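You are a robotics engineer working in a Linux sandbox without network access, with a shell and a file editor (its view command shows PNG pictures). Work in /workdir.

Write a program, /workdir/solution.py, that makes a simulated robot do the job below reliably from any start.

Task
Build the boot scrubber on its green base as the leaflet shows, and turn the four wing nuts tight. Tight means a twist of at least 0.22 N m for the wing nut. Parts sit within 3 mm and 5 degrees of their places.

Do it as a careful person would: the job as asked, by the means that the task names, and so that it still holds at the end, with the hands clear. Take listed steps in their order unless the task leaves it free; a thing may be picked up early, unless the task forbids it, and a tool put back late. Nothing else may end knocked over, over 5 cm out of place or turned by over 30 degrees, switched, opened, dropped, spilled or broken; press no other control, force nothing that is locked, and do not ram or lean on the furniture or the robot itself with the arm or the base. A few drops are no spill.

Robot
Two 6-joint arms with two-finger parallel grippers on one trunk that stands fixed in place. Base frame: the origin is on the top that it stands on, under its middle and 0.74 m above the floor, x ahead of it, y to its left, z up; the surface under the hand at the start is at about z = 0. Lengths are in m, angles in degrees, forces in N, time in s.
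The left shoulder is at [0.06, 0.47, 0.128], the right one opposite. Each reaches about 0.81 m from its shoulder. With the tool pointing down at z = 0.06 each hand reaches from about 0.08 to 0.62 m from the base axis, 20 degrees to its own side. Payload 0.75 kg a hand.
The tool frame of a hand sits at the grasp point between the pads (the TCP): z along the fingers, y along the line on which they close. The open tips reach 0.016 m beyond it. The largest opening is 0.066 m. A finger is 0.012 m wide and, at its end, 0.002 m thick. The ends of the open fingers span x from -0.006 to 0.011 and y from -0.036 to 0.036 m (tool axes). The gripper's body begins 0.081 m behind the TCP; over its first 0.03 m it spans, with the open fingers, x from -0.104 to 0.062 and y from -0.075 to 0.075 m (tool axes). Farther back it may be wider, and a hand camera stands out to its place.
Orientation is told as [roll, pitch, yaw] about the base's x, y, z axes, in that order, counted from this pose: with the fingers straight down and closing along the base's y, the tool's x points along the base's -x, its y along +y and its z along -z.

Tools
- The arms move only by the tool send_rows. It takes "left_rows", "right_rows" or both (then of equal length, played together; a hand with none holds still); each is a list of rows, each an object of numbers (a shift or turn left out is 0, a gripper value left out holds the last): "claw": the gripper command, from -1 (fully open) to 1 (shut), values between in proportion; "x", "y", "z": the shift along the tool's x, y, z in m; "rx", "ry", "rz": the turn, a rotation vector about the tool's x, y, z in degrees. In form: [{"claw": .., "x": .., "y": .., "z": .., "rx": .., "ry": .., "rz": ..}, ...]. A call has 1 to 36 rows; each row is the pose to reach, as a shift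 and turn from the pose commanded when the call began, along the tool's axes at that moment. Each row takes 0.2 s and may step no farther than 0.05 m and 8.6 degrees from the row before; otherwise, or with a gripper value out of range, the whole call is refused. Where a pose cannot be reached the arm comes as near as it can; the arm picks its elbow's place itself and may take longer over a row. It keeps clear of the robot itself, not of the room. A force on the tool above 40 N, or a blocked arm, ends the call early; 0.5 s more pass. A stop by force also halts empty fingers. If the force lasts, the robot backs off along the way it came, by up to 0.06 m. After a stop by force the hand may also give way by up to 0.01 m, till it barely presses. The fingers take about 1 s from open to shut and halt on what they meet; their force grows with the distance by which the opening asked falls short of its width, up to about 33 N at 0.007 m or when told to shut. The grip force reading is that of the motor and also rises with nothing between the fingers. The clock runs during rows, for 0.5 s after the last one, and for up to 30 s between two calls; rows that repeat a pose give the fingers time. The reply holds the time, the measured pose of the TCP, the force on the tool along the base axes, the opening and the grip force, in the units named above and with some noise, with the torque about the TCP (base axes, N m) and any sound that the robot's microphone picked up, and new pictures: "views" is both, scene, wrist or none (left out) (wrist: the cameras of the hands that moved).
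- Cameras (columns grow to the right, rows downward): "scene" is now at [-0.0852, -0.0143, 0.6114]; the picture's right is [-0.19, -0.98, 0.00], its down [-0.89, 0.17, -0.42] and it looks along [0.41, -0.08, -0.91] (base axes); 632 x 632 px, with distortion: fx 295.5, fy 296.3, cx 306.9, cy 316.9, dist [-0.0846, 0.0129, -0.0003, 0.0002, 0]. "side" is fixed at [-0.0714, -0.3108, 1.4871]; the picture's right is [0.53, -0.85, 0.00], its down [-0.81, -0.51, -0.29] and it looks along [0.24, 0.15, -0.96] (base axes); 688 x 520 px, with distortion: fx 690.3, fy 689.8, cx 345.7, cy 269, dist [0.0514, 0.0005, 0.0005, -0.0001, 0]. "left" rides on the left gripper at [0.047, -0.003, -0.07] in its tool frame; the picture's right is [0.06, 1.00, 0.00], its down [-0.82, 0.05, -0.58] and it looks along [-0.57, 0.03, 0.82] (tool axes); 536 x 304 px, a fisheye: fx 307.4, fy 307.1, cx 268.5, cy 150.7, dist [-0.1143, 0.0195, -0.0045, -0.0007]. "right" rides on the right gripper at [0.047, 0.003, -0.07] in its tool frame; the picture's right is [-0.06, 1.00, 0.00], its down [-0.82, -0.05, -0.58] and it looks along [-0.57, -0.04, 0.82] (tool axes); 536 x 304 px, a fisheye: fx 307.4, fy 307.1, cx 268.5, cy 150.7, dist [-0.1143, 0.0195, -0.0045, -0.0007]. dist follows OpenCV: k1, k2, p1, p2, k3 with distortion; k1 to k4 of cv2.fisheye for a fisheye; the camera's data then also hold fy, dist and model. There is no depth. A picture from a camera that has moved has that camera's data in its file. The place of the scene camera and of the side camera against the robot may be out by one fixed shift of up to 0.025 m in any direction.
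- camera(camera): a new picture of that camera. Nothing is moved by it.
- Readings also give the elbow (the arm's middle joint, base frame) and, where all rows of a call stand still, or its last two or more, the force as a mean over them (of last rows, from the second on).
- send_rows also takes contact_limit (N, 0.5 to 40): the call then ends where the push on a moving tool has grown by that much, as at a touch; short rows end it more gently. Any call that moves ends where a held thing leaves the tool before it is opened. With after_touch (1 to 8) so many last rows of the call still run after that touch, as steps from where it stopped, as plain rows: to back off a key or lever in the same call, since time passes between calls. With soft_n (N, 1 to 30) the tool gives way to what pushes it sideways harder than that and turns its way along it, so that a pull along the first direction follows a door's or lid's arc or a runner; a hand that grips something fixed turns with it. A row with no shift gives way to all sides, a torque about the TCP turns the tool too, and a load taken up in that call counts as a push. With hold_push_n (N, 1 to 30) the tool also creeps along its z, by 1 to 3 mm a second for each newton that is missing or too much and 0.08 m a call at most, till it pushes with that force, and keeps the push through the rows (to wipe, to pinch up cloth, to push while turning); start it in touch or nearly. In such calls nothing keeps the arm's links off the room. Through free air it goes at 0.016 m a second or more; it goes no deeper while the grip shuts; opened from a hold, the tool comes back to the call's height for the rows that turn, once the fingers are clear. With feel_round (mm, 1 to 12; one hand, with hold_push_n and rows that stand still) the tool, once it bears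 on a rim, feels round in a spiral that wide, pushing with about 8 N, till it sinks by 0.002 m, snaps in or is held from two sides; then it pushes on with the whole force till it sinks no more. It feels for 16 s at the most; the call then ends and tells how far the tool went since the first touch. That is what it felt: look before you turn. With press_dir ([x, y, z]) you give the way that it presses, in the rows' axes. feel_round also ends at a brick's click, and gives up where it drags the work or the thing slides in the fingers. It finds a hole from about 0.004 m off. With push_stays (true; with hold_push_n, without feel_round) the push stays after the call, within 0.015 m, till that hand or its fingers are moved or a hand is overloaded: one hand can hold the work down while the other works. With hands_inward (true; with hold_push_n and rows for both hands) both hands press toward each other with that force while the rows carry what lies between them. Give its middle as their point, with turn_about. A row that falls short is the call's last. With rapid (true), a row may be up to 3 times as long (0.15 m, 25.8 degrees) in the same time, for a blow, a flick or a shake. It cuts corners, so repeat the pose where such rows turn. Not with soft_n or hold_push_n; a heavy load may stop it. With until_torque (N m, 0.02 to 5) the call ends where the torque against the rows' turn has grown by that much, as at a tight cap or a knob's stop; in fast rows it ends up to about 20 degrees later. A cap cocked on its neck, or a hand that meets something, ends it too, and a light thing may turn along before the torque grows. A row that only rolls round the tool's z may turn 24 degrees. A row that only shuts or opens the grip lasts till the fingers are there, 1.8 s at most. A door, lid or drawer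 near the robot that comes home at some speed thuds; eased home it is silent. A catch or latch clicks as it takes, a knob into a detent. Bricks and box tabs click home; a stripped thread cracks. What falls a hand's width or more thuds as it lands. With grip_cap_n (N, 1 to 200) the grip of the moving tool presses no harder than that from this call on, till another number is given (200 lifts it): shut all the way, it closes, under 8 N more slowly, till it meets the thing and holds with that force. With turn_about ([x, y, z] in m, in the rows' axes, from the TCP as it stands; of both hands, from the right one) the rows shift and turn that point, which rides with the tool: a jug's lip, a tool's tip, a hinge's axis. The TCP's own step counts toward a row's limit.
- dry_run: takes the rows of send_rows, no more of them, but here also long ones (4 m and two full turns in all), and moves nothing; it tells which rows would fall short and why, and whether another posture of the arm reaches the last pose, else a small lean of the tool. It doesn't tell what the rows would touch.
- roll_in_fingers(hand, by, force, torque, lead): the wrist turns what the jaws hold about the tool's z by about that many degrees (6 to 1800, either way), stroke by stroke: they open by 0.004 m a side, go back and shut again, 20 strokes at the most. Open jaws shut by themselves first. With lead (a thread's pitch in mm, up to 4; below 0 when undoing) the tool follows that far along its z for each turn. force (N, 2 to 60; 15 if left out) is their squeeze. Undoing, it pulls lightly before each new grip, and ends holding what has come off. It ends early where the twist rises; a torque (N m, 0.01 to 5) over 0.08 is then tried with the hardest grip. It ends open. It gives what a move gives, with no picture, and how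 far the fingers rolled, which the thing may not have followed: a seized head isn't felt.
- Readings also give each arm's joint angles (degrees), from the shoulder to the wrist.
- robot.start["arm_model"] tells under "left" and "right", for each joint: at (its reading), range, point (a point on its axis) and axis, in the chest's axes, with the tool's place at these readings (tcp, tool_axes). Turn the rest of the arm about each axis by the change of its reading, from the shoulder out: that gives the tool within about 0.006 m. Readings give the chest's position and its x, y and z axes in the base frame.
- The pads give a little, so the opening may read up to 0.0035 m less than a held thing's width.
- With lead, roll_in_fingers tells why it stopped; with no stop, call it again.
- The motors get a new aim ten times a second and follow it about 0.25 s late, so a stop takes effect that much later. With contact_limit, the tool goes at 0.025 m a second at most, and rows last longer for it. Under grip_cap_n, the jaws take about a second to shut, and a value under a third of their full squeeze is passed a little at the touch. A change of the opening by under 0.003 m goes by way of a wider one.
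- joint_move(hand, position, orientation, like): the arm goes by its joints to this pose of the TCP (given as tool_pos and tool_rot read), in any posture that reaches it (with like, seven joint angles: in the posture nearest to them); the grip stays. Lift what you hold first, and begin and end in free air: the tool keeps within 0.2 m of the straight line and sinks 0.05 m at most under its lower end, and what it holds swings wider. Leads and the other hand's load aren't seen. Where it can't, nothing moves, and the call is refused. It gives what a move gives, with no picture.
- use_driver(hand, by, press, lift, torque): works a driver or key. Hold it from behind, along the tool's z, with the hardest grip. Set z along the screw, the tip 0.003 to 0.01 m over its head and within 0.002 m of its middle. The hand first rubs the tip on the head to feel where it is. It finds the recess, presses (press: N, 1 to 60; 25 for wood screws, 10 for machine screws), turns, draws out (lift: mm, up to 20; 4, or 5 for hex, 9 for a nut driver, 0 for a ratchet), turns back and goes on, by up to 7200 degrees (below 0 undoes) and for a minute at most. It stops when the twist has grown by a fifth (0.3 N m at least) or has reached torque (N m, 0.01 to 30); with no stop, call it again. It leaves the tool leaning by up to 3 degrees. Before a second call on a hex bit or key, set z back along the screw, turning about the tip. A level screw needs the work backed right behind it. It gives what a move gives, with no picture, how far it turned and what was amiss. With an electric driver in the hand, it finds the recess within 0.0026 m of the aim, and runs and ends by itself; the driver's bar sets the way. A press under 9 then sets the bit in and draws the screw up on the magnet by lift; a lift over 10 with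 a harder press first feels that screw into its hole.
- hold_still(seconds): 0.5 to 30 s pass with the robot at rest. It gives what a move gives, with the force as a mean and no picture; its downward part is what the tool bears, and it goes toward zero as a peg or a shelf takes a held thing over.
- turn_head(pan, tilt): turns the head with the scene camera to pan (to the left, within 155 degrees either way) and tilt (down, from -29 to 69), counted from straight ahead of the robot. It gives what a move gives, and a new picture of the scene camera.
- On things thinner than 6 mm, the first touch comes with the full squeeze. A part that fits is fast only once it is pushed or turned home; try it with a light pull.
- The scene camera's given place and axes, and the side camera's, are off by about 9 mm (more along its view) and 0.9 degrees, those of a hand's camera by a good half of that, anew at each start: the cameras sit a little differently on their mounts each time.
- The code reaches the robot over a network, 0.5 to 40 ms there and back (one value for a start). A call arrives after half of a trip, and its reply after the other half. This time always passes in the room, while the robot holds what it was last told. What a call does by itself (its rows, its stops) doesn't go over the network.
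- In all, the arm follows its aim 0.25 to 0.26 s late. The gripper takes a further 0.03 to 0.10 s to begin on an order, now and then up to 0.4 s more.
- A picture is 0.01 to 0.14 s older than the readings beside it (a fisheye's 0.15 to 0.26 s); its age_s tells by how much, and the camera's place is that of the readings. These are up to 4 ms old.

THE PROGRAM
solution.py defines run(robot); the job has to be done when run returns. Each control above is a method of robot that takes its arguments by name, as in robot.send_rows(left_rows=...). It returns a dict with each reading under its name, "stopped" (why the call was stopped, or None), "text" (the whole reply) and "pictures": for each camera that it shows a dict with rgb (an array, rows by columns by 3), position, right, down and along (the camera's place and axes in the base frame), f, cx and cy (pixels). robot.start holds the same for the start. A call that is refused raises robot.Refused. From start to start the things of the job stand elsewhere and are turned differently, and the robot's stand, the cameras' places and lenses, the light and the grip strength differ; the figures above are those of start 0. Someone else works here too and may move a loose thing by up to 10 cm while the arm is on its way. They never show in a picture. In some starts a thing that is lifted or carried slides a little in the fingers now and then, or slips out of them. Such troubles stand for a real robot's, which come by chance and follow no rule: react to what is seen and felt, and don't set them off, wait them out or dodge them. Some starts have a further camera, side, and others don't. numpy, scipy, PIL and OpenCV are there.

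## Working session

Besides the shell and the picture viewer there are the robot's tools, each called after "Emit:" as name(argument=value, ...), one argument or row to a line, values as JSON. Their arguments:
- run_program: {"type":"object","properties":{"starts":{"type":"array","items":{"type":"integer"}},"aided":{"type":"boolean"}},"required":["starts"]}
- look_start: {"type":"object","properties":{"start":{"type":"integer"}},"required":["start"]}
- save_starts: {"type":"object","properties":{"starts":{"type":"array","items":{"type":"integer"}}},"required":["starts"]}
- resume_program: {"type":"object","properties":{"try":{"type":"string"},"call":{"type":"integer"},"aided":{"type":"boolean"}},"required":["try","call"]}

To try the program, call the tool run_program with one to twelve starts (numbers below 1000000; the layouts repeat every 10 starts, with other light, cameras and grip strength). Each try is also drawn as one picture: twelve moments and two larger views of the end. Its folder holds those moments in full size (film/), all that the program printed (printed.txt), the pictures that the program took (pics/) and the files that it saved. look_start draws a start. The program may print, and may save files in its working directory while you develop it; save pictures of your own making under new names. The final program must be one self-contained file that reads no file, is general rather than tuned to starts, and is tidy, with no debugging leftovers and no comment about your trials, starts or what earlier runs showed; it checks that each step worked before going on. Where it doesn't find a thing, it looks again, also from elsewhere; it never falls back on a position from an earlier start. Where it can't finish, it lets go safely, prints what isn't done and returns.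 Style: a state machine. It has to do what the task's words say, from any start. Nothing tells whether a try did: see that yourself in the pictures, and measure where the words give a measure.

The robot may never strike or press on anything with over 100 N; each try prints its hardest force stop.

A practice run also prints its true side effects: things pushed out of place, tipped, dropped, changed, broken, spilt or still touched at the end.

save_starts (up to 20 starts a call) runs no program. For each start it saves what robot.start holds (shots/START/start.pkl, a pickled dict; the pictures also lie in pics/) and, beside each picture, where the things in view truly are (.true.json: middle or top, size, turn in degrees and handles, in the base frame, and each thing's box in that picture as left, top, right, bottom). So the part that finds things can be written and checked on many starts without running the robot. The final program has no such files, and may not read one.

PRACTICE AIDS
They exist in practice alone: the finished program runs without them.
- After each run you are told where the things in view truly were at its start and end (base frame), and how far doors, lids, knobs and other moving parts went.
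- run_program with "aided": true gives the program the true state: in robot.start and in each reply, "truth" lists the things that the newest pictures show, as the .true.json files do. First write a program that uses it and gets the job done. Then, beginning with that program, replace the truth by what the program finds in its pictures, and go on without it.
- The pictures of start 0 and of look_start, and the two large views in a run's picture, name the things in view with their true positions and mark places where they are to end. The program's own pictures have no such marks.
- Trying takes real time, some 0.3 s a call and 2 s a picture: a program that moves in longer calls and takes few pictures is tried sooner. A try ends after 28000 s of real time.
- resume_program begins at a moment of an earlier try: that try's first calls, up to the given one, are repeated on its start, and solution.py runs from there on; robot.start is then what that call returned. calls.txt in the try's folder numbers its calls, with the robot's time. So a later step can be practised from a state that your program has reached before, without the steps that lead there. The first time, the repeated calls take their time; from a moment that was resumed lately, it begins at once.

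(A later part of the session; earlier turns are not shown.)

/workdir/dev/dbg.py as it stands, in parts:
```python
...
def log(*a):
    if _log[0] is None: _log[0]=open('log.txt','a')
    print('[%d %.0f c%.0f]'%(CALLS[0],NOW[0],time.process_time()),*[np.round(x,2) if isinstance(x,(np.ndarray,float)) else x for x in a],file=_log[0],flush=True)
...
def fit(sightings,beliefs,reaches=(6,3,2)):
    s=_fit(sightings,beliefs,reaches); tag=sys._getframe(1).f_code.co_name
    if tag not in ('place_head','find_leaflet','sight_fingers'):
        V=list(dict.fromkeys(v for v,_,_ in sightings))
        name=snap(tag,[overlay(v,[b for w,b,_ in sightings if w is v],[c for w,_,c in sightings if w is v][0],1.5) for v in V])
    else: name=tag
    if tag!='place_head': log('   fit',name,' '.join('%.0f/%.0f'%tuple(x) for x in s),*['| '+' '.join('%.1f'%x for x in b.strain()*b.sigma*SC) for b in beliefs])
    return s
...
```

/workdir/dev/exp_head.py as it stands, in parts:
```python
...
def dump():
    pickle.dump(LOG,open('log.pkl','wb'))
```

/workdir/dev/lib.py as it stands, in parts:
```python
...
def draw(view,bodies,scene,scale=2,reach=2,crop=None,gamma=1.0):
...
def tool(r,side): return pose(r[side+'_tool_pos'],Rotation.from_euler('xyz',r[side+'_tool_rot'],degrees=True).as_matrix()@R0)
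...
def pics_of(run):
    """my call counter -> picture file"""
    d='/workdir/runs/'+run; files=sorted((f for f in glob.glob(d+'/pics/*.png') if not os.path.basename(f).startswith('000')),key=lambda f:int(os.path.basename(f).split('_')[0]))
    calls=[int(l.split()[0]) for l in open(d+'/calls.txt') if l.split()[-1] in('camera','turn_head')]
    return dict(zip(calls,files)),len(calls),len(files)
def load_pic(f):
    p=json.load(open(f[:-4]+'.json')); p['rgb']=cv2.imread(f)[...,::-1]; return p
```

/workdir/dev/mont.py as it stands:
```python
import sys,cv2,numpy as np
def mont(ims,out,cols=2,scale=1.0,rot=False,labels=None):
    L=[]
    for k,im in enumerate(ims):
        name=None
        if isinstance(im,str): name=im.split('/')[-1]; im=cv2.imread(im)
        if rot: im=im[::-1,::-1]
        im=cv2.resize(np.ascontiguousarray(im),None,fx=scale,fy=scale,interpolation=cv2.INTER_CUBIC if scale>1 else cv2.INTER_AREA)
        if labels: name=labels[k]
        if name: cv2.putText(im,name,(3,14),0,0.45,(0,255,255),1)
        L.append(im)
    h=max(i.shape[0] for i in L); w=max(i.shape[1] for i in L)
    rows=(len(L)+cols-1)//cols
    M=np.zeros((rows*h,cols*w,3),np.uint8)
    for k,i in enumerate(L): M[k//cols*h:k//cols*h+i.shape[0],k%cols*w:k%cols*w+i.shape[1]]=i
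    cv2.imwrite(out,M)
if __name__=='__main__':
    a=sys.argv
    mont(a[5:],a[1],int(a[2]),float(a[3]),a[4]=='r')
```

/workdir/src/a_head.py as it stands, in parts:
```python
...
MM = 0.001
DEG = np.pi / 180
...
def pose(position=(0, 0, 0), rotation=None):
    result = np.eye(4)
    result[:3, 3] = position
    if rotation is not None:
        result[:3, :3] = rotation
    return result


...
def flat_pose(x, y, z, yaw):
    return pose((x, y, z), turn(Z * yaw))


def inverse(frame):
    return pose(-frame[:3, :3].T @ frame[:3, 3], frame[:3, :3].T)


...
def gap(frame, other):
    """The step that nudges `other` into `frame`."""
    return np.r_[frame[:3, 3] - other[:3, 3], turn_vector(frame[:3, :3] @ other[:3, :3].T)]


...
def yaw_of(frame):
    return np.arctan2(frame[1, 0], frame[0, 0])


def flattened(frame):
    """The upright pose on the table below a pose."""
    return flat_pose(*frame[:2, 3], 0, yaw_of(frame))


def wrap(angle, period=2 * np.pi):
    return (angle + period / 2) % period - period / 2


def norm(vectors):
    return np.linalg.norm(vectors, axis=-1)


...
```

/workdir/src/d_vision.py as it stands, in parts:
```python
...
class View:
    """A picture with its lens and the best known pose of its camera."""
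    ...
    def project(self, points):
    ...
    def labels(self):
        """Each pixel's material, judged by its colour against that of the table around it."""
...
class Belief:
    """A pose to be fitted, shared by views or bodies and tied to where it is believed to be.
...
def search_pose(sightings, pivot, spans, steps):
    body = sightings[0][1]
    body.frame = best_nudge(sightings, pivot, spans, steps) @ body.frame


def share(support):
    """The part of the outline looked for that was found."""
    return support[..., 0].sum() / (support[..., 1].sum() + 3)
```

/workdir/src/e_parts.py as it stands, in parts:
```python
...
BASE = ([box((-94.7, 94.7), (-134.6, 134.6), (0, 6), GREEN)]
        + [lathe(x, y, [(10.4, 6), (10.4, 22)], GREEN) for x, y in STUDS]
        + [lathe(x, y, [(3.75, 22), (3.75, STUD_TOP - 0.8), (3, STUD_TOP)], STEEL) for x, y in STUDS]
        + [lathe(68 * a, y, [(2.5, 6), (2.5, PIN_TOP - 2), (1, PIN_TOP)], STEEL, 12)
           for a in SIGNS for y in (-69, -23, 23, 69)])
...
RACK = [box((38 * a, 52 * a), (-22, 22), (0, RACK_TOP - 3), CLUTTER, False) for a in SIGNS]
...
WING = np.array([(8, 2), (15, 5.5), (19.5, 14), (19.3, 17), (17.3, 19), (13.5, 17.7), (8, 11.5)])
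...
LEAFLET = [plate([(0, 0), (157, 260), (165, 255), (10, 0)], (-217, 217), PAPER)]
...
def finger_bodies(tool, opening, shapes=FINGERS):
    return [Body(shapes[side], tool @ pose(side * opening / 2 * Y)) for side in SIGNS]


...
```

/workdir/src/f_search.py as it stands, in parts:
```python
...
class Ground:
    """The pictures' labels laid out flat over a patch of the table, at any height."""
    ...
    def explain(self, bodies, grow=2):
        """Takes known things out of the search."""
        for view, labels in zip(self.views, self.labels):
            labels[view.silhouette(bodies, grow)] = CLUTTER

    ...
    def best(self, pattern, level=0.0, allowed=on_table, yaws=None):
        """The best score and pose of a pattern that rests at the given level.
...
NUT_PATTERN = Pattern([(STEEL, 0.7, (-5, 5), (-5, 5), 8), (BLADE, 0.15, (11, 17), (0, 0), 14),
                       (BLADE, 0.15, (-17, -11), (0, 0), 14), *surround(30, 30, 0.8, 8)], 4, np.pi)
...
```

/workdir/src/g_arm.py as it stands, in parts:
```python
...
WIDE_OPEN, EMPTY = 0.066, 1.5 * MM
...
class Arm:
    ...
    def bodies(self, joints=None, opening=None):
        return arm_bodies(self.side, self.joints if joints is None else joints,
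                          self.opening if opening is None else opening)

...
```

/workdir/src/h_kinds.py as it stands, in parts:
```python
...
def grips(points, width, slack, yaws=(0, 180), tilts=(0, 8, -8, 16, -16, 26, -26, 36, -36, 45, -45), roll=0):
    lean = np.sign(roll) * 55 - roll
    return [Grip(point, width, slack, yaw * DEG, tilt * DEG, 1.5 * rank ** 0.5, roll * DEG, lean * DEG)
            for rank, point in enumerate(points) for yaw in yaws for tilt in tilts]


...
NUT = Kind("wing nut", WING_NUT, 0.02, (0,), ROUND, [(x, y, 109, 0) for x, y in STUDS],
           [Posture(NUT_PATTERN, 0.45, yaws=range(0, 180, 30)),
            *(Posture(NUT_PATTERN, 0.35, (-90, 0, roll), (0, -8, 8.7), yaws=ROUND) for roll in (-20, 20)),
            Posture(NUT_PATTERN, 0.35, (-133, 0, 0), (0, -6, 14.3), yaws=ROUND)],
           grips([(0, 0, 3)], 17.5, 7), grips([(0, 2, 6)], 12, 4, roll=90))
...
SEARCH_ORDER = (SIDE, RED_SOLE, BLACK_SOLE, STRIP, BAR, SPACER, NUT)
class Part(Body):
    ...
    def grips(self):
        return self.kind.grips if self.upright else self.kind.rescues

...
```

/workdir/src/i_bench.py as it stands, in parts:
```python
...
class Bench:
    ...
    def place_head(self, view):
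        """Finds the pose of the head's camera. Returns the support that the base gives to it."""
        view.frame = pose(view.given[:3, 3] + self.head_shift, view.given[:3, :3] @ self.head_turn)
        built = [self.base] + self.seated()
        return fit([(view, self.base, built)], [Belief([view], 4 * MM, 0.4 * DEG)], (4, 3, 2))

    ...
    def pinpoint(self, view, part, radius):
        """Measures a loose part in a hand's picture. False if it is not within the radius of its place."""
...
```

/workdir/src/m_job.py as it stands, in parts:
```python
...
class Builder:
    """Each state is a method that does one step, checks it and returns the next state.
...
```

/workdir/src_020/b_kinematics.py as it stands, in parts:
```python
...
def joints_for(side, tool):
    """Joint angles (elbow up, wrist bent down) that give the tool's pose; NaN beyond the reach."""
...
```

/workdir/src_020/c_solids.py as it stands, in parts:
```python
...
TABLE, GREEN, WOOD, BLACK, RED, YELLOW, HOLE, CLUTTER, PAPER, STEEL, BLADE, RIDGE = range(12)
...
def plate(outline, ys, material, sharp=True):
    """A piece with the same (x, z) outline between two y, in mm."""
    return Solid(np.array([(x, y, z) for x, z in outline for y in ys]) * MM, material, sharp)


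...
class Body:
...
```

View /workdir/v/a.png

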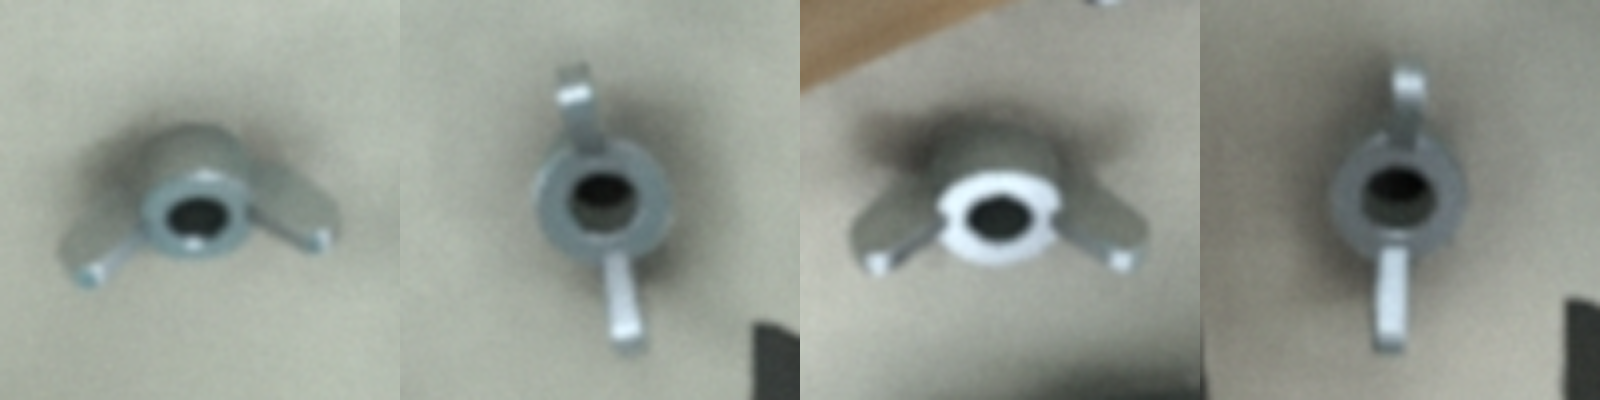

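```bash
cd /workdir/dev; cat t22.py | head -40; cat > rec.py <<'E'
from lib import *
import re,types
START=pickle.load(open('/workdir/shots/0/start.pkl','rb')) if os.path.exists('/workdir/shots/0/start.pkl') else pickle.load(open(sorted(glob.glob('/workdir/shots/*/start.pkl'))[0],'rb'))
class FakeRobot:
    start=START
    class Refused(Exception): pass
def builder_at(run,call):
    """a Builder with the last saved state before the call"""
    fs=sorted((int(re.findall(r'\d+',os.path.basename(f))[0]),f) for f in glob.glob('/workdir/runs/%s/state_*.pkl'%run))
    f=[f for n,f in fs if n<=call][-1]; S=pickle.load(open(f,'rb')); b=Builder(FakeRobot()); B=b.bench
    for a,s in zip(b.arms,S['arms']): a.calibration,a.mount,a.trim,a.finger_sighting,a.base_sightings=s
    B.base=Body(BASE,S['base']); B.leaflet=[Body(LEAFLET,f) for f in S['leaf']]; B.head_shift,B.head_turn=S['head']; B.parts=[]
    for n,f,seat in S['parts']:
        p=Part([k for k in SEARCH_ORDER if k.name==n][0],f); p.seat=seat; B.parts.append(p)
    B.racks=[Body(RACK,flattened(f)) for f in S.get('racks',[])]; B.unexplained=S.get('unexplained',B.unexplained); B.upset={k for k in SEARCH_ORDER if k.name in S.get('upset',[])}
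    return b
_P={}
def view_at(b,run,call,opening=WIDE_OPEN):
    if run not in _P: _P[run]=pics_of(run)[0]
    f=_P[run][call]; side=os.path.basename(f)[:-4].split('_')[1]; v=View(load_pic(f))
    if side=='scene':
        b.bench.place_head(v); return v,None
    arm=b.arms[side=='right']; arm.reading=joints_for(side,v.given@inverse(arm.given_mount)); arm.opening=opening
    v.frame,v.screens=arm.tool@arm.mount,finger_bodies(arm.tool,opening); return v,arm
def loglines(run):
    for l in open('/workdir/runs/%s/log.txt'%run):
        m=re.match(r'\[(\d+) (\d+) c\d+\] (.*)',l)
        if m: yield int(m[1]),int(m[2]),m[3]
def nums(s): return [float(x) for x in re.findall(r'-?\d+\.?\d*(?:e-?\d+)?',s)]
E
cat > t31.py <<'E'
from rec import *
cases=[]
for d in sorted(glob.glob('../runs/02[01]_start*')):
    run=os.path.basename(d); cur=None
    for c,t,s in loglines(run):
        if s.startswith('== inspect'): cur=dict(run=run,nut='wing nut' in s,at=nums(s.split(' at ')[1])[:3])
        elif cur and cur['nut']:
            if 'pinpoint True' in s: cur['c1']=c; cur['p']=nums(s)
            elif s.startswith('#### grasp'): cur['tr']=nums(s.split('truth-est')[1]) if 'truth-est' in s else None; cur['up']='True' in s
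            elif 'still_there' in s and 'fit' not in s and 'agree' not in s and 'c1' in cur: cur['c2']=c; cur['ok']='True' in s; cases.append(cur); cur=None
for c in cases: print(c)
pickle.dump(cases,open('nutcases.pkl','wb'))
E
python3 t31.py
```

```text
# offline planner check on the true layouts
from t15 import *
BASES=[(.315,-.15),(.265,.1),(.315,-.05),(.315,.15),(.315,.05),(.315,.05),(.315,.15),(.315,.1),(.315,-.15),(.315,.05)]
LEAF=[(.562,-.422,1.3),(.515,-.239,2),(.563,-.358,2),(.569,-.205,-4),(.555,-.237,3.6),(.566,-.235,2.6),(.568,-.177,1.2),(.556,-.252,4.9),(.574,-.463,1.2),(.527,-.291,4.7)]
class R: pass
def layout(n):
    r=R(); r.start=pickle.load(open('../shots/%d/start.pkl'%n,'rb')); b=Builder(r); B=b.bench
    B.base=Body(BASE,flat_pose(*BASES[n],FEET,0)); B.leaflet=[Body(LEAFLET,flat_pose(*LEAF[n][:2],0,LEAF[n][2]*DEG))]
    T={}
    for f in glob.glob('../shots/%d/pics/*.true.json'%n)+glob.glob('../shots/%d/pics/*.true.json'%(n+10)):
        j=json.load(open(f))
        for t in (j if isinstance(j,list) else j['things']): T[t['name'],round(t['centre'][0],2),round(t['centre'][1],2)]=t
    for t in T.values():
        k=[k for k in SEARCH_ORDER if k.name in t['name']]
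        if k and all(norm(p.frame[:2,3]-body_of(t,1).frame[:2,3])>0.02 for p in B.parts): B.parts.append(Part(k[0],body_of(t,1).frame))
    for a in b.arms: a.reading=joints_for(a.side,b.cell.rest_pose(a))
    return b
if __name__=='__main__':
  for n in map(int,sys.argv[1:] or range(10)):
    b=layout(n); B=b.bench; out=[]; t0=time.time()
    for step in STEPS:
        for i in range(12):
            parts=[p for k in step for p in B.loose(k)]
            if not parts: break
            m=b.planner.best_move(parts,b.arms)
            if m is None:
                out.append('NONE%s'%[(p.kind.name[:3],*p.frame[:2,3].round(3).tolist(),round(yaw_of(p.frame)/DEG)) for p in parts])
                for p in parts: p.seat=B.free_seats(p.kind)[0]; p.frame=B.seat_frame(p.kind,p.seat)
                break
            out.append(('DRAG' if m.pull is not None else '')+'%s%s%s%s'%(m.part.kind.name[:3],m.arm.side[0].upper(),'%.0f'%(m.grip.tilt/DEG) if m.grip.tilt else '','' if m.seat is not None else '>(%.2f,%.2f)'%tuple(m.target[:2,3])))
            m.part.frame,m.part.seat=m.target,m.seat
    print(n,len(B.parts),'%.1fs'%(time.time()-t0),' '.join(out))
{'run': '020_start30', 'nut': True, 'at': [495.0, -360.0, 0.0], 'c1': 843, 'p': [489.4, -360.5, 0.0, 34.9], 'c2': 845, 'ok': True}
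{'run': '020_start30', 'nut': True, 'at': [395.0, -536.0, 0.0], 'c1': 938, 'p': [392.7, -532.1, -0.2, 132.4], 'c2': 940, 'ok': True}
{'run': '020_start30', 'nut': True, 'at': [379.0, -372.0, 0.0], 'c1': 977, 'p': [379.0, -375.5, -0.1, 11.2], 'c2': 979, 'ok': True}
{'run': '020_start30', 'nut': True, 'at': [383.0, -372.0, 0.0], 'c1': 1018, 'p': [379.6, -373.7, 0.0, 43.0], 'c2': 1020, 'ok': True}
{'run': '020_start30', 'nut': True, 'at': [447.0, -172.0, 0.0], 'c1': 1125, 'p': [441.7, -165.0, -0.1, 98.4], 'c2': 1127, 'ok': True}
{'run': '020_start30', 'nut': True, 'at': [140.0, -250.0, 0.0], 'c1': 1173, 'p': [139.4, -251.4, -0.4, 69.2], 'c2': 1175, 'ok': True}
{'run': '020_start30', 'nut': True, 'at': [255.0, -376.0, 0.0], 'c1': 1265, 'p': [256.7, -375.5, 0.0, 13.7], 'c2': 1267, 'ok': True}
{'run': '020_start30', 'nut': True, 'at': [279.0, -676.0, 0.0], 'c1': 1320, 'p': [276.0, -672.9, 0.0, 71.2], 'c2': 1322, 'ok': True}
{'run': '020_start30', 'nut': True, 'at': [140.0, -250.0, 0.0], 'c1': 1368, 'p': [138.3, -247.7, -0.3, 46.2], 'c2': 1370, 'ok': True}
{'run': '020_start30', 'nut': True, 'at': [140.0, -250.0, 0.0], 'c1': 1416, 'p': [140.3, -250.0, -0.2, 88.4], 'c2': 1418, 'ok': True}
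{'run': '020_start30', 'nut': True, 'at': [259.0, -376.0, 0.0], 'c1': 1488, 'p': [259.6, -374.5, -0.1, 179.5], 'c2': 1490, 'ok': True}
{'run': '020_start30', 'nut': True, 'at': [140.0, -250.0, 0.0], 'c1': 1542, 'p': [136.8, -249.6, -0.3, 80.1], 'c2': 1544, 'ok': True}
{'run': '020_start30', 'nut': True, 'at': [140.0, -275.0, 0.0], 'c1': 1592, 'p': [135.8, -274.0, -0.1, 34.8], 'c2': 1594, 'ok': True}
{'run': '020_start34', 'nut': True, 'at': [435.0, -448.0, 0.0], 'c1': 650, 'p': [431.7, -440.8, -0.2, 14.1], 'c2': 652, 'ok': True}
{'run': '020_start34', 'nut': True, 'at': [407.0, -144.0, 0.0], 'c1': 708, 'p': [402.6, -142.5, -0.2, 126.0], 'c2': 710, 'ok': True}
{'run': '020_start34', 'nut': True, 'at': [259.0, -180.0, 0.0], 'c1': 752, 'p': [257.0, -180.4, -0.1, 47.2], 'c2': 754, 'ok': True}
{'run': '020_start34', 'nut': True, 'at': [475.0, -22.0, 0.0], 'c1': 809, 'p': [469.1, -18.2, -0.1, 86.8], 'c2': 811, 'ok': True}
{'run': '020_start34', 'nut': True, 'at': [140.0, 0.0, 0.0], 'c1': 825, 'p': [141.0, 3.2, -0.2, 92.9], 'c2': 827, 'ok': True}
{'run': '020_start34', 'nut': True, 'at': [140.0, -100.0, 0.0], 'c1': 875, 'p': [141.3, -102.6, -0.1, 66.8], 'c2': 877, 'ok': True}
{'run': '020_start34', 'nut': True, 'at': [140.0, -100.0, 0.0], 'c1': 946, 'p': [141.9, -109.2, -0.1, 88.0], 'c2': 948, 'ok': True}
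{'run': '020_start34', 'nut': True, 'at': [140.0, -100.0, 0.0], 'c1': 998, 'p': [144.0, -103.6, -0.1, 69.6], 'c2': 1000, 'ok': True}
{'run': '020_start34', 'nut': True, 'at': [140.0, -100.0, 0.0], 'c1': 1077, 'p': [140.5, -98.0, -0.2, 86.7], 'c2': 1079, 'ok': False}
{'run': '020_start35', 'nut': True, 'at': [475.0, -136.0, 0.0], 'c1': 708, 'p': [474.9, -138.3, 0.0, 74.6], 'c2': 710, 'ok': True}
{'run': '020_start35', 'nut': True, 'at': [475.0, 128.0, 0.0], 'c1': 817, 'p': [471.9, 129.2, -0.3, 93.2], 'c2': 819, 'ok': True}
{'run': '020_start35', 'nut': True, 'at': [387.0, 280.0, 0.0], 'c1': 869, 'p': [379.1, 278.4, -0.2, -179.1], 'c2': 871, 'ok': True}
{'run': '020_start35', 'nut': True, 'at': [395.0, -464.0, 0.0], 'c1': 971, 'p': [396.7, -461.0, -0.0, 145.3], 'c2': 973, 'ok': True}
{'run': '020_start35', 'nut': True, 'at': [140.0, -100.0, 0.0], 'c1': 1012, 'p': [140.3, -98.6, -0.1, 86.7], 'c2': 1014, 'ok': True}
{'run': '020_start35', 'nut': True, 'at': [140.0, -100.0, 0.0], 'c1': 1056, 'p': [138.4, -103.3, -0.1, 89.0], 'c2': 1058, 'ok': True}
{'run': '020_start35', 'nut': True, 'at': [467.0, -64.0, 0.0], 'c1': 1125, 'p': [466.5, -70.0, -0.0, 88.2], 'c2': 1129, 'ok': True}
{'run': '020_start35', 'nut': True, 'at': [140.0, 0.0, 0.0], 'c1': 1147, 'p': [140.2, -2.1, -0.2, 89.5], 'c2': 1149, 'ok': True}
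{'run': '020_start35', 'nut': True, 'at': [151.0, 176.0, 0.0], 'c1': 1217, 'p': [140.0, 178.1, -0.3, 10.4], 'c2': 1220, 'ok': True}
{'run': '020_start35', 'nut': True, 'at': [140.0, 177.0, -0.0], 'c1': 1235, 'p': [139.1, 178.5, -0.2, 123.6], 'c2': 1237, 'ok': True}
{'run': '020_start39', 'nut': True, 'at': [331.0, -480.0, 0.0], 'c1': 659, 'p': [332.4, -482.1, -0.1, 4.8], 'c2': 661, 'ok': True}
{'run': '020_start39', 'nut': True, 'at': [463.0, -136.0, 0.0], 'c1': 707, 'p': [464.3, -132.3, -0.2, -170.9], 'c2': 709, 'ok': True}
{'run': '020_start39', 'nut': True, 'at': [499.0, 108.0, 0.0], 'c1': 804, 'p': [490.9, 108.8, -0.0, 31.3], 'c2': 806, 'ok': True}
{'run': '020_start39', 'nut': True, 'at': [367.0, 276.0, 0.0], 'c1': 848, 'p': [360.9, 274.9, -0.1, 12.9], 'c2': 850, 'ok': True}
{'run': '020_start39', 'nut': True, 'at': [363.0, 276.0, 0.0], 'c1': 886, 'p': [359.7, 274.5, -0.1, 135.7], 'c2': 888, 'ok': True}
{'run': '020_start39', 'nut': True, 'at': [387.0, 276.0, 0.0], 'c1': 933, 'p': [379.4, 275.1, -0.1, -1.3], 'c2': 935, 'ok': True}
{'run': '020_start39', 'nut': True, 'at': [407.0, 276.0, 0.0], 'c1': 980, 'p': [399.1, 275.3, -0.1, -1.0], 'c2': 982, 'ok': True}
{'run': '020_start39', 'nut': True, 'at': [391.0, 276.0, 0.0], 'c1': 1027, 'p': [382.6, 276.3, -0.1, -7.8], 'c2': 1029, 'ok': True}
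{'run': '020_start39', 'nut': True, 'at': [387.0, 272.0, 0.0], 'c1': 1068, 'p': [379.1, 276.0, -0.0, 133.0], 'c2': 1070, 'ok': True}
{'run': '021_start41', 'nut': True, 'at': [407.0, 200.0, 0.0], 'c1': 94, 'p': [405.4, 201.0, -0.2, 158.5], 'tr': [-0.4, -1.0, 0.7, -9.5], 'up': True, 'c2': 97, 'ok': True}
{'run': '021_start42', 'nut': True, 'at': [483.0, -544.0, 0.0], 'c1': 108, 'p': [477.9, -529.0, -0.0, 112.3], 'tr': [-57.9, 56.0, 0.5, 13.7], 'up': True, 'c2': 110, 'ok': True}
{'run': '021_start42', 'nut': True, 'at': [419.0, -484.0, 0.0], 'c1': 297, 'p': [415.8, -468.8, 0.0, 47.3], 'tr': [4.2, -4.2, 0.5, -11.3], 'up': True, 'c2': 299, 'ok': True}
{'run': '021_start42', 'nut': True, 'at': [475.0, -360.0, 0.0], 'c1': 353, 'p': [470.0, -346.5, -0.0, -27.4], 'tr': [6.0, -2.5, 0.5, 8.4], 'up': True, 'c2': 355, 'ok': False}
{'run': '021_start42', 'nut': True, 'at': [471.0, -356.0, 0.0], 'c1': 363, 'p': [470.0, -347.2, 0.0, 152.5], 'tr': [6.0, -1.8, 0.5, 8.5], 'up': True, 'c2': 366, 'ok': False}
{'run': '021_start42', 'nut': True, 'at': [95.0, -0.0, 0.0], 'c1': 374, 'p': [92.9, -8.4, -0.3, 73.1], 'tr': [10.1, 0.4, 0.8, -7.1], 'up': True, 'c2': 376, 'ok': True}
{'run': '021_start46', 'nut': True, 'at': [383.0, -376.0, 0.0], 'c1': 79, 'p': [373.3, -368.6, -0.2, 51.8], 'tr': [1.7, 2.6, 0.7, 0.2], 'up': True, 'c2': 81, 'ok': True}
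{'run': '021_start48', 'nut': True, 'at': [443.0, -608.0, 0.0], 'c1': 82, 'p': [440.8, -597.2, -0.1, 167.8], 'tr': [-2.8, 153.2, 0.6, 8.2], 'up': True, 'c2': 84, 'ok': True}
{'run': '021_start48', 'nut': True, 'at': [439.0, -456.0, 0.0], 'c1': 242, 'p': [438.2, -447.9, -0.1, -4.0], 'tr': [-0.2, 3.9, 0.6, 0.0], 'up': True, 'c2': 244, 'ok': True}
{'run': '021_start48', 'nut': True, 'at': [171.0, -84.0, 0.0], 'c1': 326, 'p': [169.1, -82.3, 0.0, 42.9], 'tr': [356.9, -32.7, 0.5, -4.9], 'up': True, 'c2': 330, 'ok': False}
{'run': '021_start48', 'nut': True, 'at': [467.0, -256.0, 0.0], 'c1': 340, 'p': [463.0, -247.8, -0.1, 122.7], 'tr': [63.0, 132.8, 0.6, 5.3], 'up': True, 'c2': 342, 'ok': True}
```

```bash
cd /workdir/dev; cat ed.py; cat > t32.py <<'E'
from rec import *
cases=pickle.load(open('nutcases.pkl','rb'))
RIDGES=[plate([a*p for p in (WING[i]*(1,1),WING[i+1],WING[i+1]+(0,0.15),WING[i]+(0,0.15))],(-1.8,1.8),RIDGE) for a in np.array([(1,1),(-1,1)]) for i in (4,5)]
if 'ridge' in sys.argv: NUT.solids=NUT.solids+RIDGES
ims=[];labs=[]
for k,c in enumerate(cases):
    b=builder_at(c['run'],c['c1']); B=b.bench
    v1,arm=view_at(b,c['run'],c['c1']); v2,_=view_at(b,c['run'],c['c2'],NUT.grips[0].opening)
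    B.parts=[p for p in B.parts if norm(p.frame[:2,3]-np.array(c['at'][:2])*MM)>0.025]; B.upset=set()
    part=Part(NUT,flat_pose(*np.array(c['at'])*MM,0)); B.parts.append(part)
    ok=B.pinpoint(v1,part,0.03); f1=part.frame; scene=B.bodies()
    s1=share(fit([(v1,part,scene)],[Belief([part],1e-6,1e-6)],(2,)))
    S=[(v2,part,scene)]
    search_pose(S,pose(f1[:3,3]),(0.003,0.003,0,0,0,24*DEG),(0.75*MM,)*5+(2*DEG,))
    s2=share(fit(S,[Belief([part],np.array([1,1,.5])*MM,np.array([.1,.1,4])*DEG,pose(part.frame[:3,3]))],(3,2)))
    g=gap(part.frame,f1)
    tr=''
    if c.get('tr'): tr='truthyaw err1 %.1f err2 %.1f'%tuple(wrap((c['p'][3]+c['tr'][3])*DEG-yaw_of(f),np.pi/2)/DEG for f in (f1,part.frame))
    print(k,c['run'][-2:],ok,'%.2f %.2f'%(s1,s2),(g[:3]*1e3).round(1),'dyaw %.1f'%(g[5]/DEG),tr)
    for v in (v1,v2):
        x,y=v.project(part.frame[:3,3]+Z*0.01); ims.append(draw(v,[part],scene,2,crop=(x-40,y-40,x+40,y+40))); labs.append(str(k))
mont(ims,'../v/a.png',12,labels=labs)
E
python3 t32.py ridge
```

```text
def sub(f,*pairs):
    f='/workdir/'+f; s=open(f).read()
    for a,b in zip(pairs[::2],pairs[1::2]):
        assert a in s,(f,a); s=s.replace(a,b)
    open(f,'w').write(s)
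def between(f,a,b,new):
    f='/workdir/'+f; s=open(f).read(); i=s.index(a); j=s.index(b,i+1) if b else len(s); open(f,'w').write(s[:i]+new+s[j:])
0 30 True 0.64 0.67 [0.4 0.1 0. ] dyaw -1.3 
1 30 True 0.59 0.72 [ 1.6  0.2 -0.1] dyaw 3.7 
2 30 True 0.62 0.61 [-0.4  1.4 -0. ] dyaw -0.1 
3 30 True 0.64 0.66 [ 0.2  0.1 -0. ] dyaw -1.0 
4 30 False 0.06 0.19 [ 3.2 -0.9  0. ] dyaw -24.5 
5 30 True 0.59 0.68 [ 0.  1. -0.] dyaw 0.4 
6 30 True 0.57 0.55 [-0.1 -0.3 -0. ] dyaw 0.1 
7 30 True 0.55 0.71 [-0.2 -0.9 -0. ] dyaw 1.7 
8 30 True 0.55 0.71 [ 0.4  0.9 -0. ] dyaw 1.0 
9 30 True 0.59 0.69 [-0.6  0.8 -0. ] dyaw -1.7 
10 30 True 0.63 0.56 [-0.4 -0.5 -0. ] dyaw 0.1 
11 30 True 0.55 0.71 [ 0.1  0.9 -0. ] dyaw -2.1 
12 30 False 0.13 0.17 [-0.2  3.2 -0. ] dyaw 23.8 
13 34 True 0.56 0.69 [ 2.1 -0.1 -0. ] dyaw 1.3 
14 34 True 0.72 0.64 [-0.  -0.1 -0.1] dyaw -0.4 
15 34 False 0.12 0.41 [-1.3  0.3 -0. ] dyaw 23.7 
16 34 True 0.65 0.59 [ 0.1  0.8 -0. ] dyaw -0.1 
17 34 True 0.65 0.70 [ 0.   0.1 -0. ] dyaw -0.2 
18 34 True 0.53 0.70 [-0.9  0.4  0. ] dyaw -0.6 
19 34 True 0.50 0.68 [-1.  -0.1 -0.1] dyaw 1.9 
20 34 True 0.49 0.71 [-0.3  0.8 -0. ] dyaw -1.4 
21 34 True 0.47 0.00 [ 0.8 -0.7 -0. ] dyaw -8.0 
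22 35 True 0.50 0.61 [-0.1 -0.9  0. ] dyaw 0.4 
23 35 True 0.59 0.66 [-0.3 -0.7 -0.1] dyaw -0.9 
24 35 True 0.52 0.55 [-1.1 -0.1 -0. ] dyaw -2.6 
25 35 True 0.52 0.72 [ 1.1 -1.  -0. ] dyaw -0.1 
26 35 True 0.41 0.61 [-0.6 -0.1 -0. ] dyaw 5.0 
27 35 True 0.44 0.66 [-1.5 -0.9 -0.1] dyaw 1.1 
28 35 True 0.65 0.67 [ 1.2 -0.  -0. ] dyaw 0.6 
29 35 True 0.54 0.67 [-0.2 -1.3 -0.1] dyaw -0.8 
30 35 True 0.56 0.52 [ 0.6  0.7 -0. ] dyaw -2.0 
31 35 True 0.58 0.66 [ 0.6  0.1 -0.1] dyaw 0.0 
32 39 False 0.12 0.39 [ 1.4 -1.9 -0. ] dyaw 21.4 
33 39 True 0.66 0.73 [-0.1  0.8 -0. ] dyaw -0.1 
34 39 False 0.12 0.13 [ 3.1 -1.2  0. ] dyaw -18.8 
35 39 True 0.62 0.62 [-2.  0. -0.] dyaw -0.3 
36 39 True 0.61 0.63 [ 0.2  1.2 -0. ] dyaw -0.3 
37 39 True 0.67 0.68 [ 0.1  0.7 -0. ] dyaw 0.0 
38 39 True 0.68 0.69 [-0.5  0.4 -0. ] dyaw 0.1 
39 39 True 0.69 0.62 [-1.2 -0.2 -0. ] dyaw 0.1 
40 39 False 0.09 0.12 [ 3.1 -0.9  0. ] dyaw -18.5 
41 41 True 0.59 0.62 [ 0.5  0.8 -0.1] dyaw -7.3 truthyaw err1 -8.1 err2 -0.9
42 42 True 0.51 0.55 [ 0.6  0.1 -0. ] dyaw 2.4 truthyaw err1 13.3 err2 10.9
43 42 True 0.44 0.64 [-0.6  0.8 -0. ] dyaw -0.0 truthyaw err1 0.5 err2 0.5
44 42 True 0.53 0.55 [ 0.2  0.3 -0. ] dyaw 9.2 truthyaw err1 9.0 err2 -0.2
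45 42 True 0.45 0.66 [ 1.   0.1 -0. ] dyaw -4.1 truthyaw err1 -3.9 err2 0.2
46 42 True 0.54 0.66 [ 1.8  1.5 -0. ] dyaw 4.2 truthyaw err1 4.6 err2 0.4
47 46 True 0.81 0.56 [-1.9  0.3  0. ] dyaw 0.2 truthyaw err1 0.8 err2 0.6
48 48 True 0.64 0.49 [-1.5  0.8 -0.1] dyaw 0.4 truthyaw err1 8.4 err2 7.9
49 48 True 0.51 0.59 [-0.6  0.5  0. ] dyaw 0.4 truthyaw err1 0.2 err2 -0.1
50 48 True 0.35 0.25 [-0.5 -1.7  0. ] dyaw -16.2 truthyaw err1 -35.8 err2 -19.6
51 48 True 0.49 0.53 [ 0.3  1.2 -0. ] dyaw 2.5 truthyaw err1 4.7 err2 2.2
```

View /workdir/v/a.png

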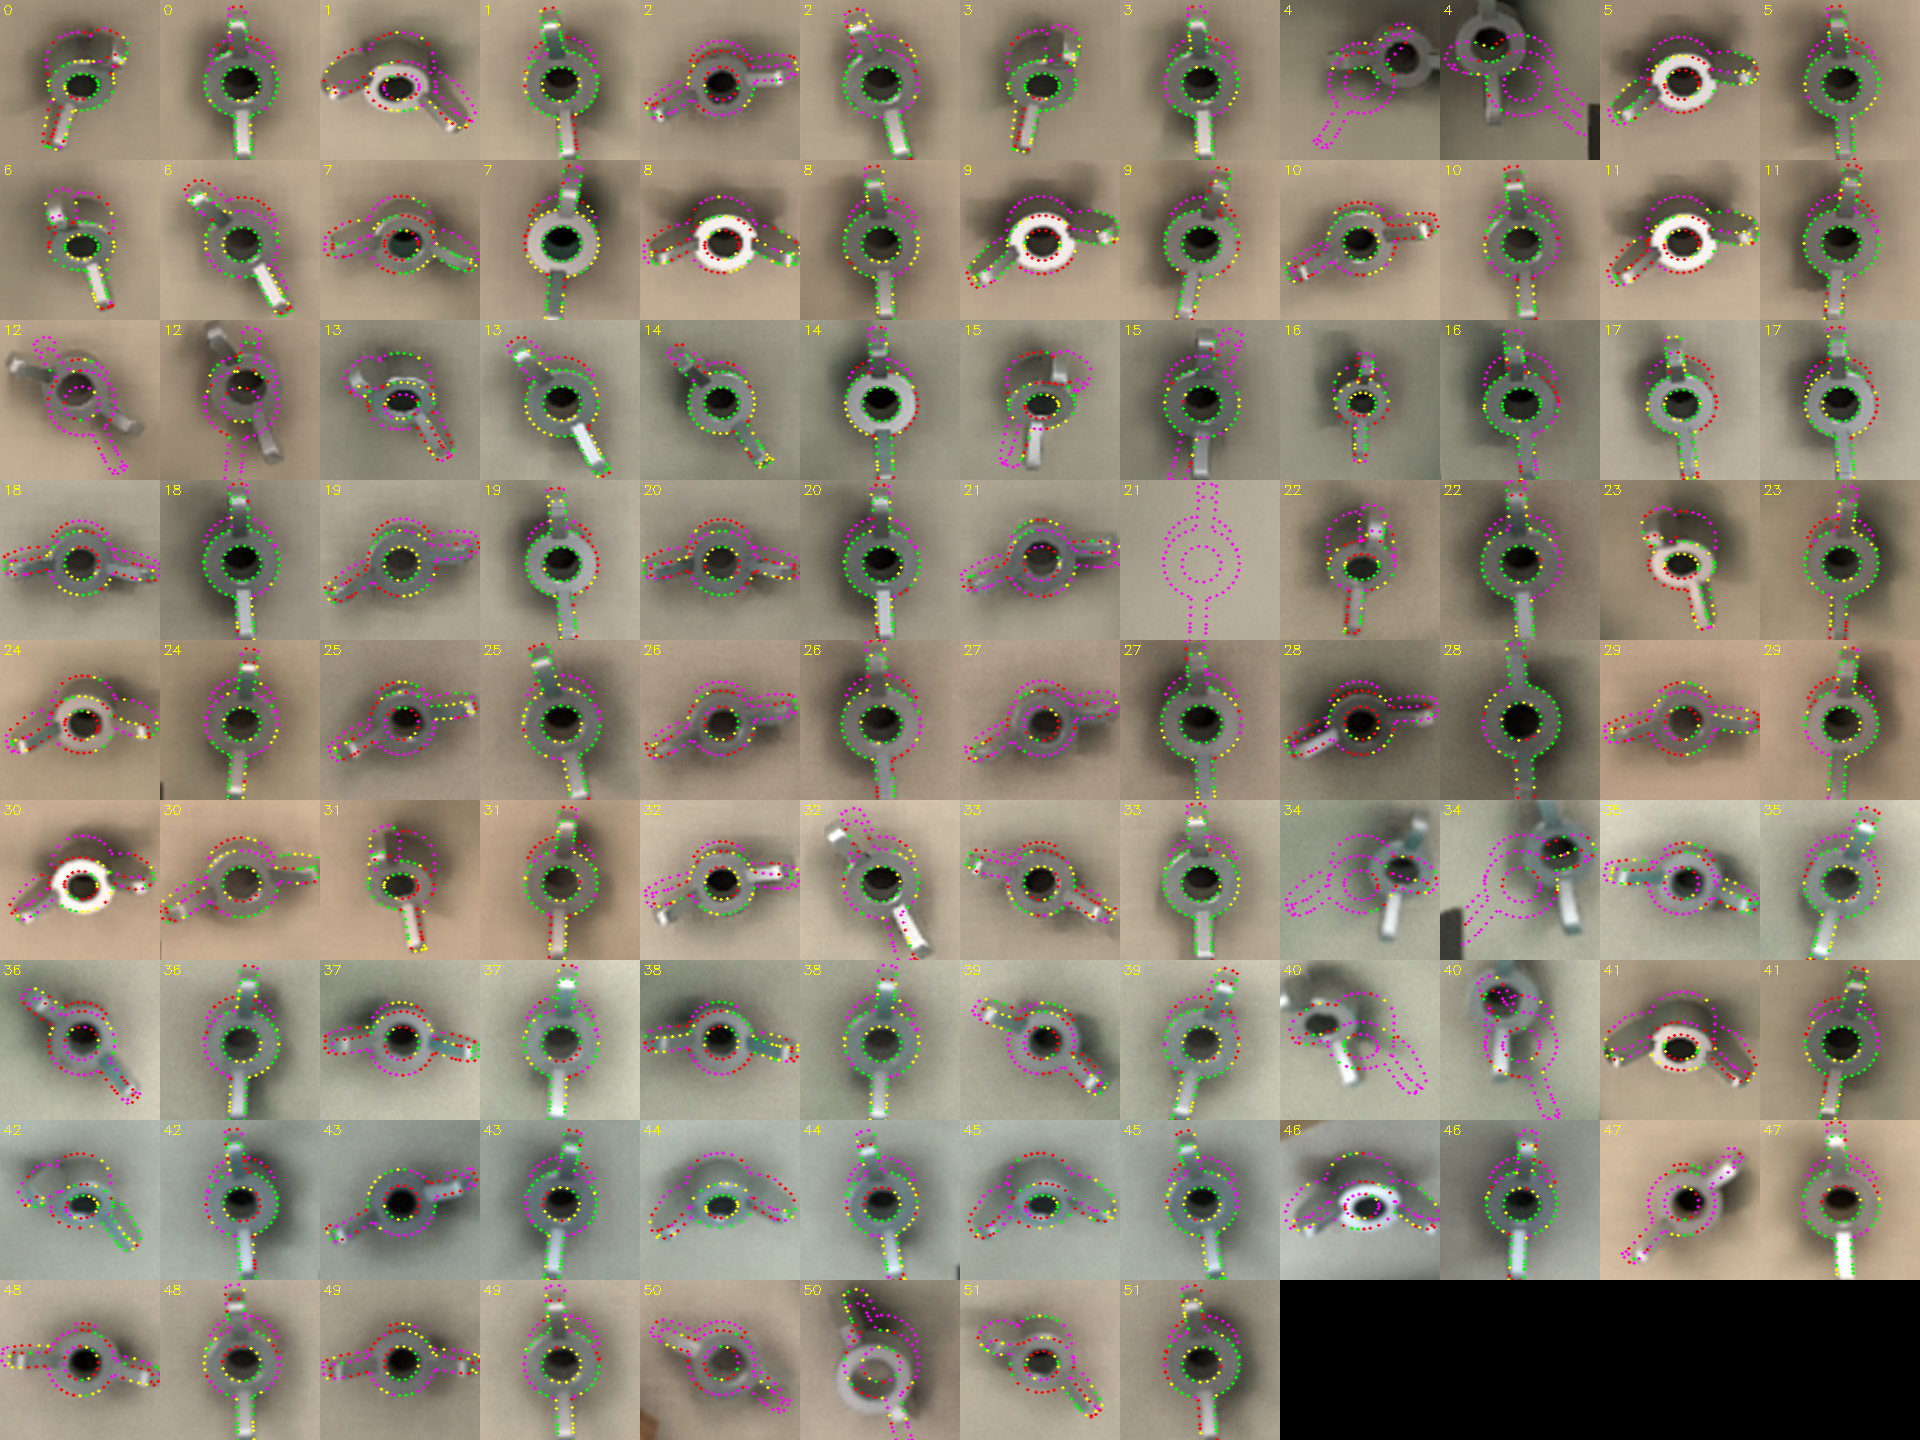

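```bash
cd /workdir/dev; cat > t33.py <<'E'
from rec import *
cases=pickle.load(open('nutcases.pkl','rb'))
out=[];ims=[]
for k,c in enumerate(cases):
    b=builder_at(c['run'],c['c1']); B=b.bench
    v1,arm=view_at(b,c['run'],c['c1'])
    B.parts=[p for p in B.parts if norm(p.frame[:2,3]-np.array(c['at'][:2])*MM)>0.025]; B.upset=set()
    part=Part(NUT,flat_pose(*np.array(c['at'])*MM,0)); B.parts.append(part); centre=part.frame[:3,3]
    g=Ground([v1],centre,0.2,2*MM); g.explain([body for body in B.bodies(part) if getattr(body,'kind',NUT) is NUT],0)
    s,f=g.best(NUT_PATTERN,0,lambda cells:norm(cells-centre[:2])<0.03)
    out.append('%d:%.2f/%.0f'%(k,s,norm(f[:2,3]*1e3-c['p'][:2]) if f is not None else -1))
    if s<0.5:
        x,y=v1.project(np.array(c['p'][:3])*MM).astype(int); sl=np.s_[max(y-70,0):y+70,x-70:x+70]
        ims+=[v1.rgb[sl][...,::-1],PAL[g.labels[0]][sl]]
print(*out); mont(ims,'../v/a.png',8,1.5)
E
python3 t33.py; diff <(grep -n "def pinpoint" -A28 ../src_020/i_bench.py) /dev/null | head -40
```

```text
0:0.58/1 1:0.57/6 2:0.50/6 3:0.51/8 4:0.45/4 5:0.61/3 6:0.61/8 7:0.87/3 8:0.64/7 9:0.62/3 10:0.54/5 11:0.59/7 12:0.44/7 13:0.69/8 14:0.48/4 15:0.38/10 16:0.55/3 17:0.55/3 18:0.55/5 19:0.62/5 20:0.53/6 21:0.56/4 22:0.59/2 23:0.59/1 24:0.55/4 25:0.64/5 26:0.52/7 27:0.52/5 28:0.56/4 29:0.75/2 30:0.62/4 31:0.59/3 32:0.45/7 33:0.51/5 34:0.44/3 35:0.56/8 36:0.48/4 37:0.56/5 38:0.66/4 39:0.56/4 40:0.43/0 41:0.56/6 42:0.69/9 43:0.56/5 44:0.54/7 45:0.64/2 46:0.66/8 47:0.51/6 48:0.54/4 49:0.55/5 50:0.54/6 51:0.48/4
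1,29d0
< 115:    def pinpoint(self, view, part, radius):
< 116-        """Measures a loose part in a hand's picture. False if it is not within the radius of its place."""
< 117-        kind, centre = part.kind, part.frame[:3, 3]
< 118-        ground = Ground([view], centre, radius + 0.17, 2 * MM)
< 119-        ground.explain([body for body in self.bodies(part) if getattr(body, "kind", kind) is kind], 0)
< 120-        reach = radius + norm(kind.pattern.anchor)
< 121-        trials, step = [], 0.35 * kind.pattern.yaw_step
< 122-        for level in {0, kind.level}:
< 123-            score, frame = ground.best(kind.pattern, level, lambda cells: norm(cells - centre[:2]) < reach)
< 124-            if score < kind.least_score or norm(frame[:2, 3] - centre[:2]) > radius:
< 125-                continue
< 126-            for yaw in (0, np.pi) if kind is BAR else (0,):
< 127-                trial = Part(kind, frame @ flat_pose(0, 0, 0, yaw))
< 128-                sightings = [(view, trial, self.bodies(part) + [trial])]
< 129-                search_pose(sightings, trial.frame, (0.012, 0.012, 0, 0, 0, 4 * step * (kind is not SPACER)),
< 130-                            (1.2 * MM,) * 5 + (step,))
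< 131-                belief = Belief([trial], np.array([3, 3, 1]) * MM, np.array([0.3, 0.3, 6]) * DEG)
< 132-                trials.append((share(fit(sightings, [belief], (6, 4, 3, 2))), trial))
< 133-        support, trial = max(trials, key=lambda pair: pair[0], default=(0, None))
< 134-        if support >= 0.3:
< 135-            part.frame = trial.frame
< 136-        return support >= 0.3
< 137-
< 138-    def free_spots(self):
< 139-        """Places on the table that are clear of all known things, with the room around each."""
< 140-        spots = np.array(list(itertools.product(np.arange(0.08, 0.5, 0.02), np.arange(-0.4, 0.41, 0.025), [0.0])))
< 141-        room = np.full(len(spots), np.inf)
< 142-        for solid, back, wire in Crowd(self.bodies() + ROOM[1:]).pieces:
< 143-            room = np.minimum(room, solid.distance(carry(back, spots + Z * max(wire[:, 2].min(), 0))))
```

View /workdir/v/a.png

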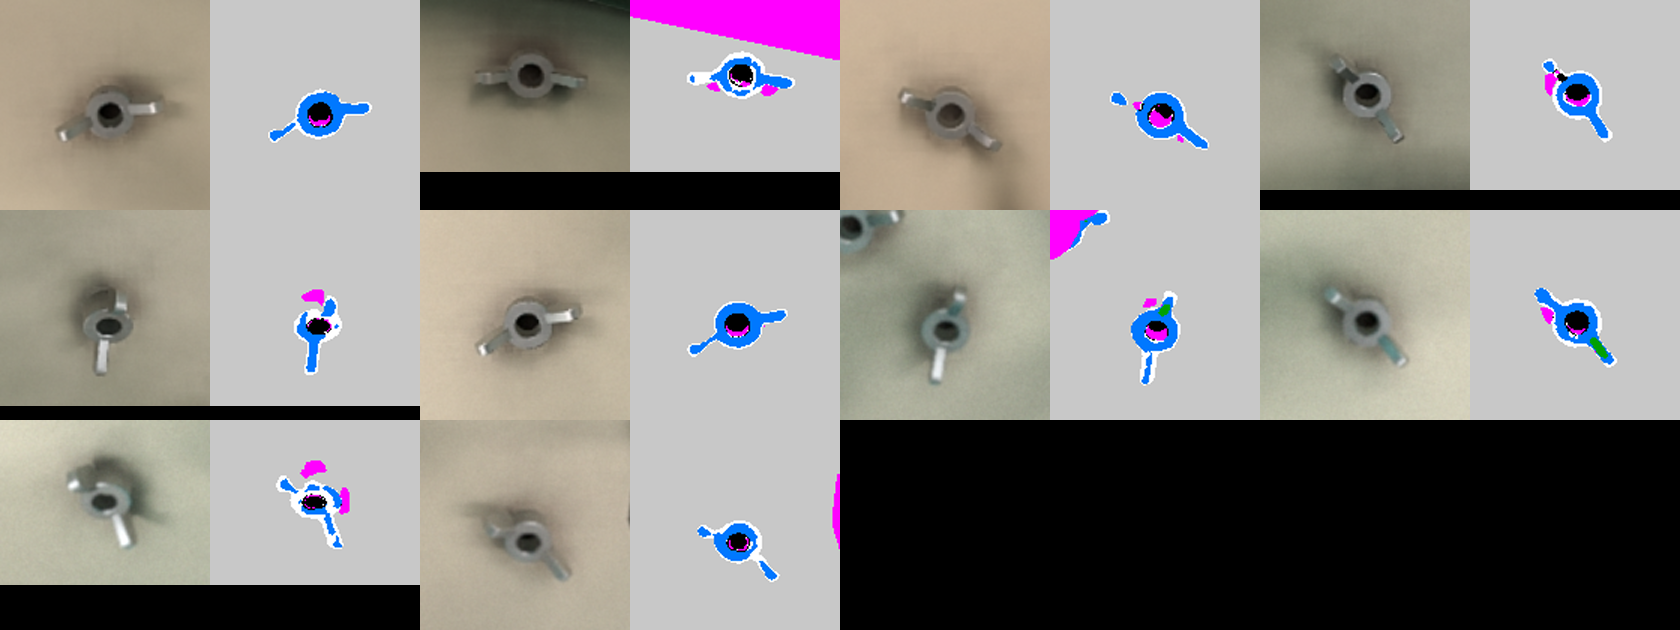

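```bash
cd /workdir; for d in runs/0[12]*_start*; do [ -f $d/log.txt ] && grep -n "left the tool\|slipped out\|has been moved\|slid too" $d/log.txt | sed "s|^|$(basename $d) |" | cut -c1-200; done; for s in 30 31 33 34 35 36 39; do echo $s $(grep -c "== grasp" runs/020_start$s/log.txt); done
```

```text
020_start30 77:[91 206 c6] SETBACK grasp Setback('the red sole brush has been moved') 
020_start33 177:[162 316 c8] !! send_rows stopped in row 9 (left hand): the held thing left the tool; the commanded pose is now the  {} []
020_start34 1459:[1079 2366 c63] SETBACK grasp Setback('the wing nut has been moved') 
020_start35 630:[548 1243 c31] !! send_rows stopped in row 11 (right hand): the held thing left the tool; the commanded pose is now th {} []
020_start35 632:[548 1243 c31] SETBACK grasp Setback('the side brush has slipped out') 
020_start36 76:[88 186 c6] SETBACK grasp Setback('the red sole brush has been moved') 
021_start42 45:[72 199 c12] SETBACK grasp Setback('the black sole brush has been moved') 
021_start42 465:[355 1024 c66] SETBACK grasp Setback('the wing nut has been moved') 
021_start42 483:[366 1055 c68] SETBACK grasp Setback('the wing nut has been moved') 
021_start48 417:[330 988 c107] SETBACK grasp Setback('the wing nut has been moved') 
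30 37
31 10
33 4
34 26
35 31
36 6
39 26
```

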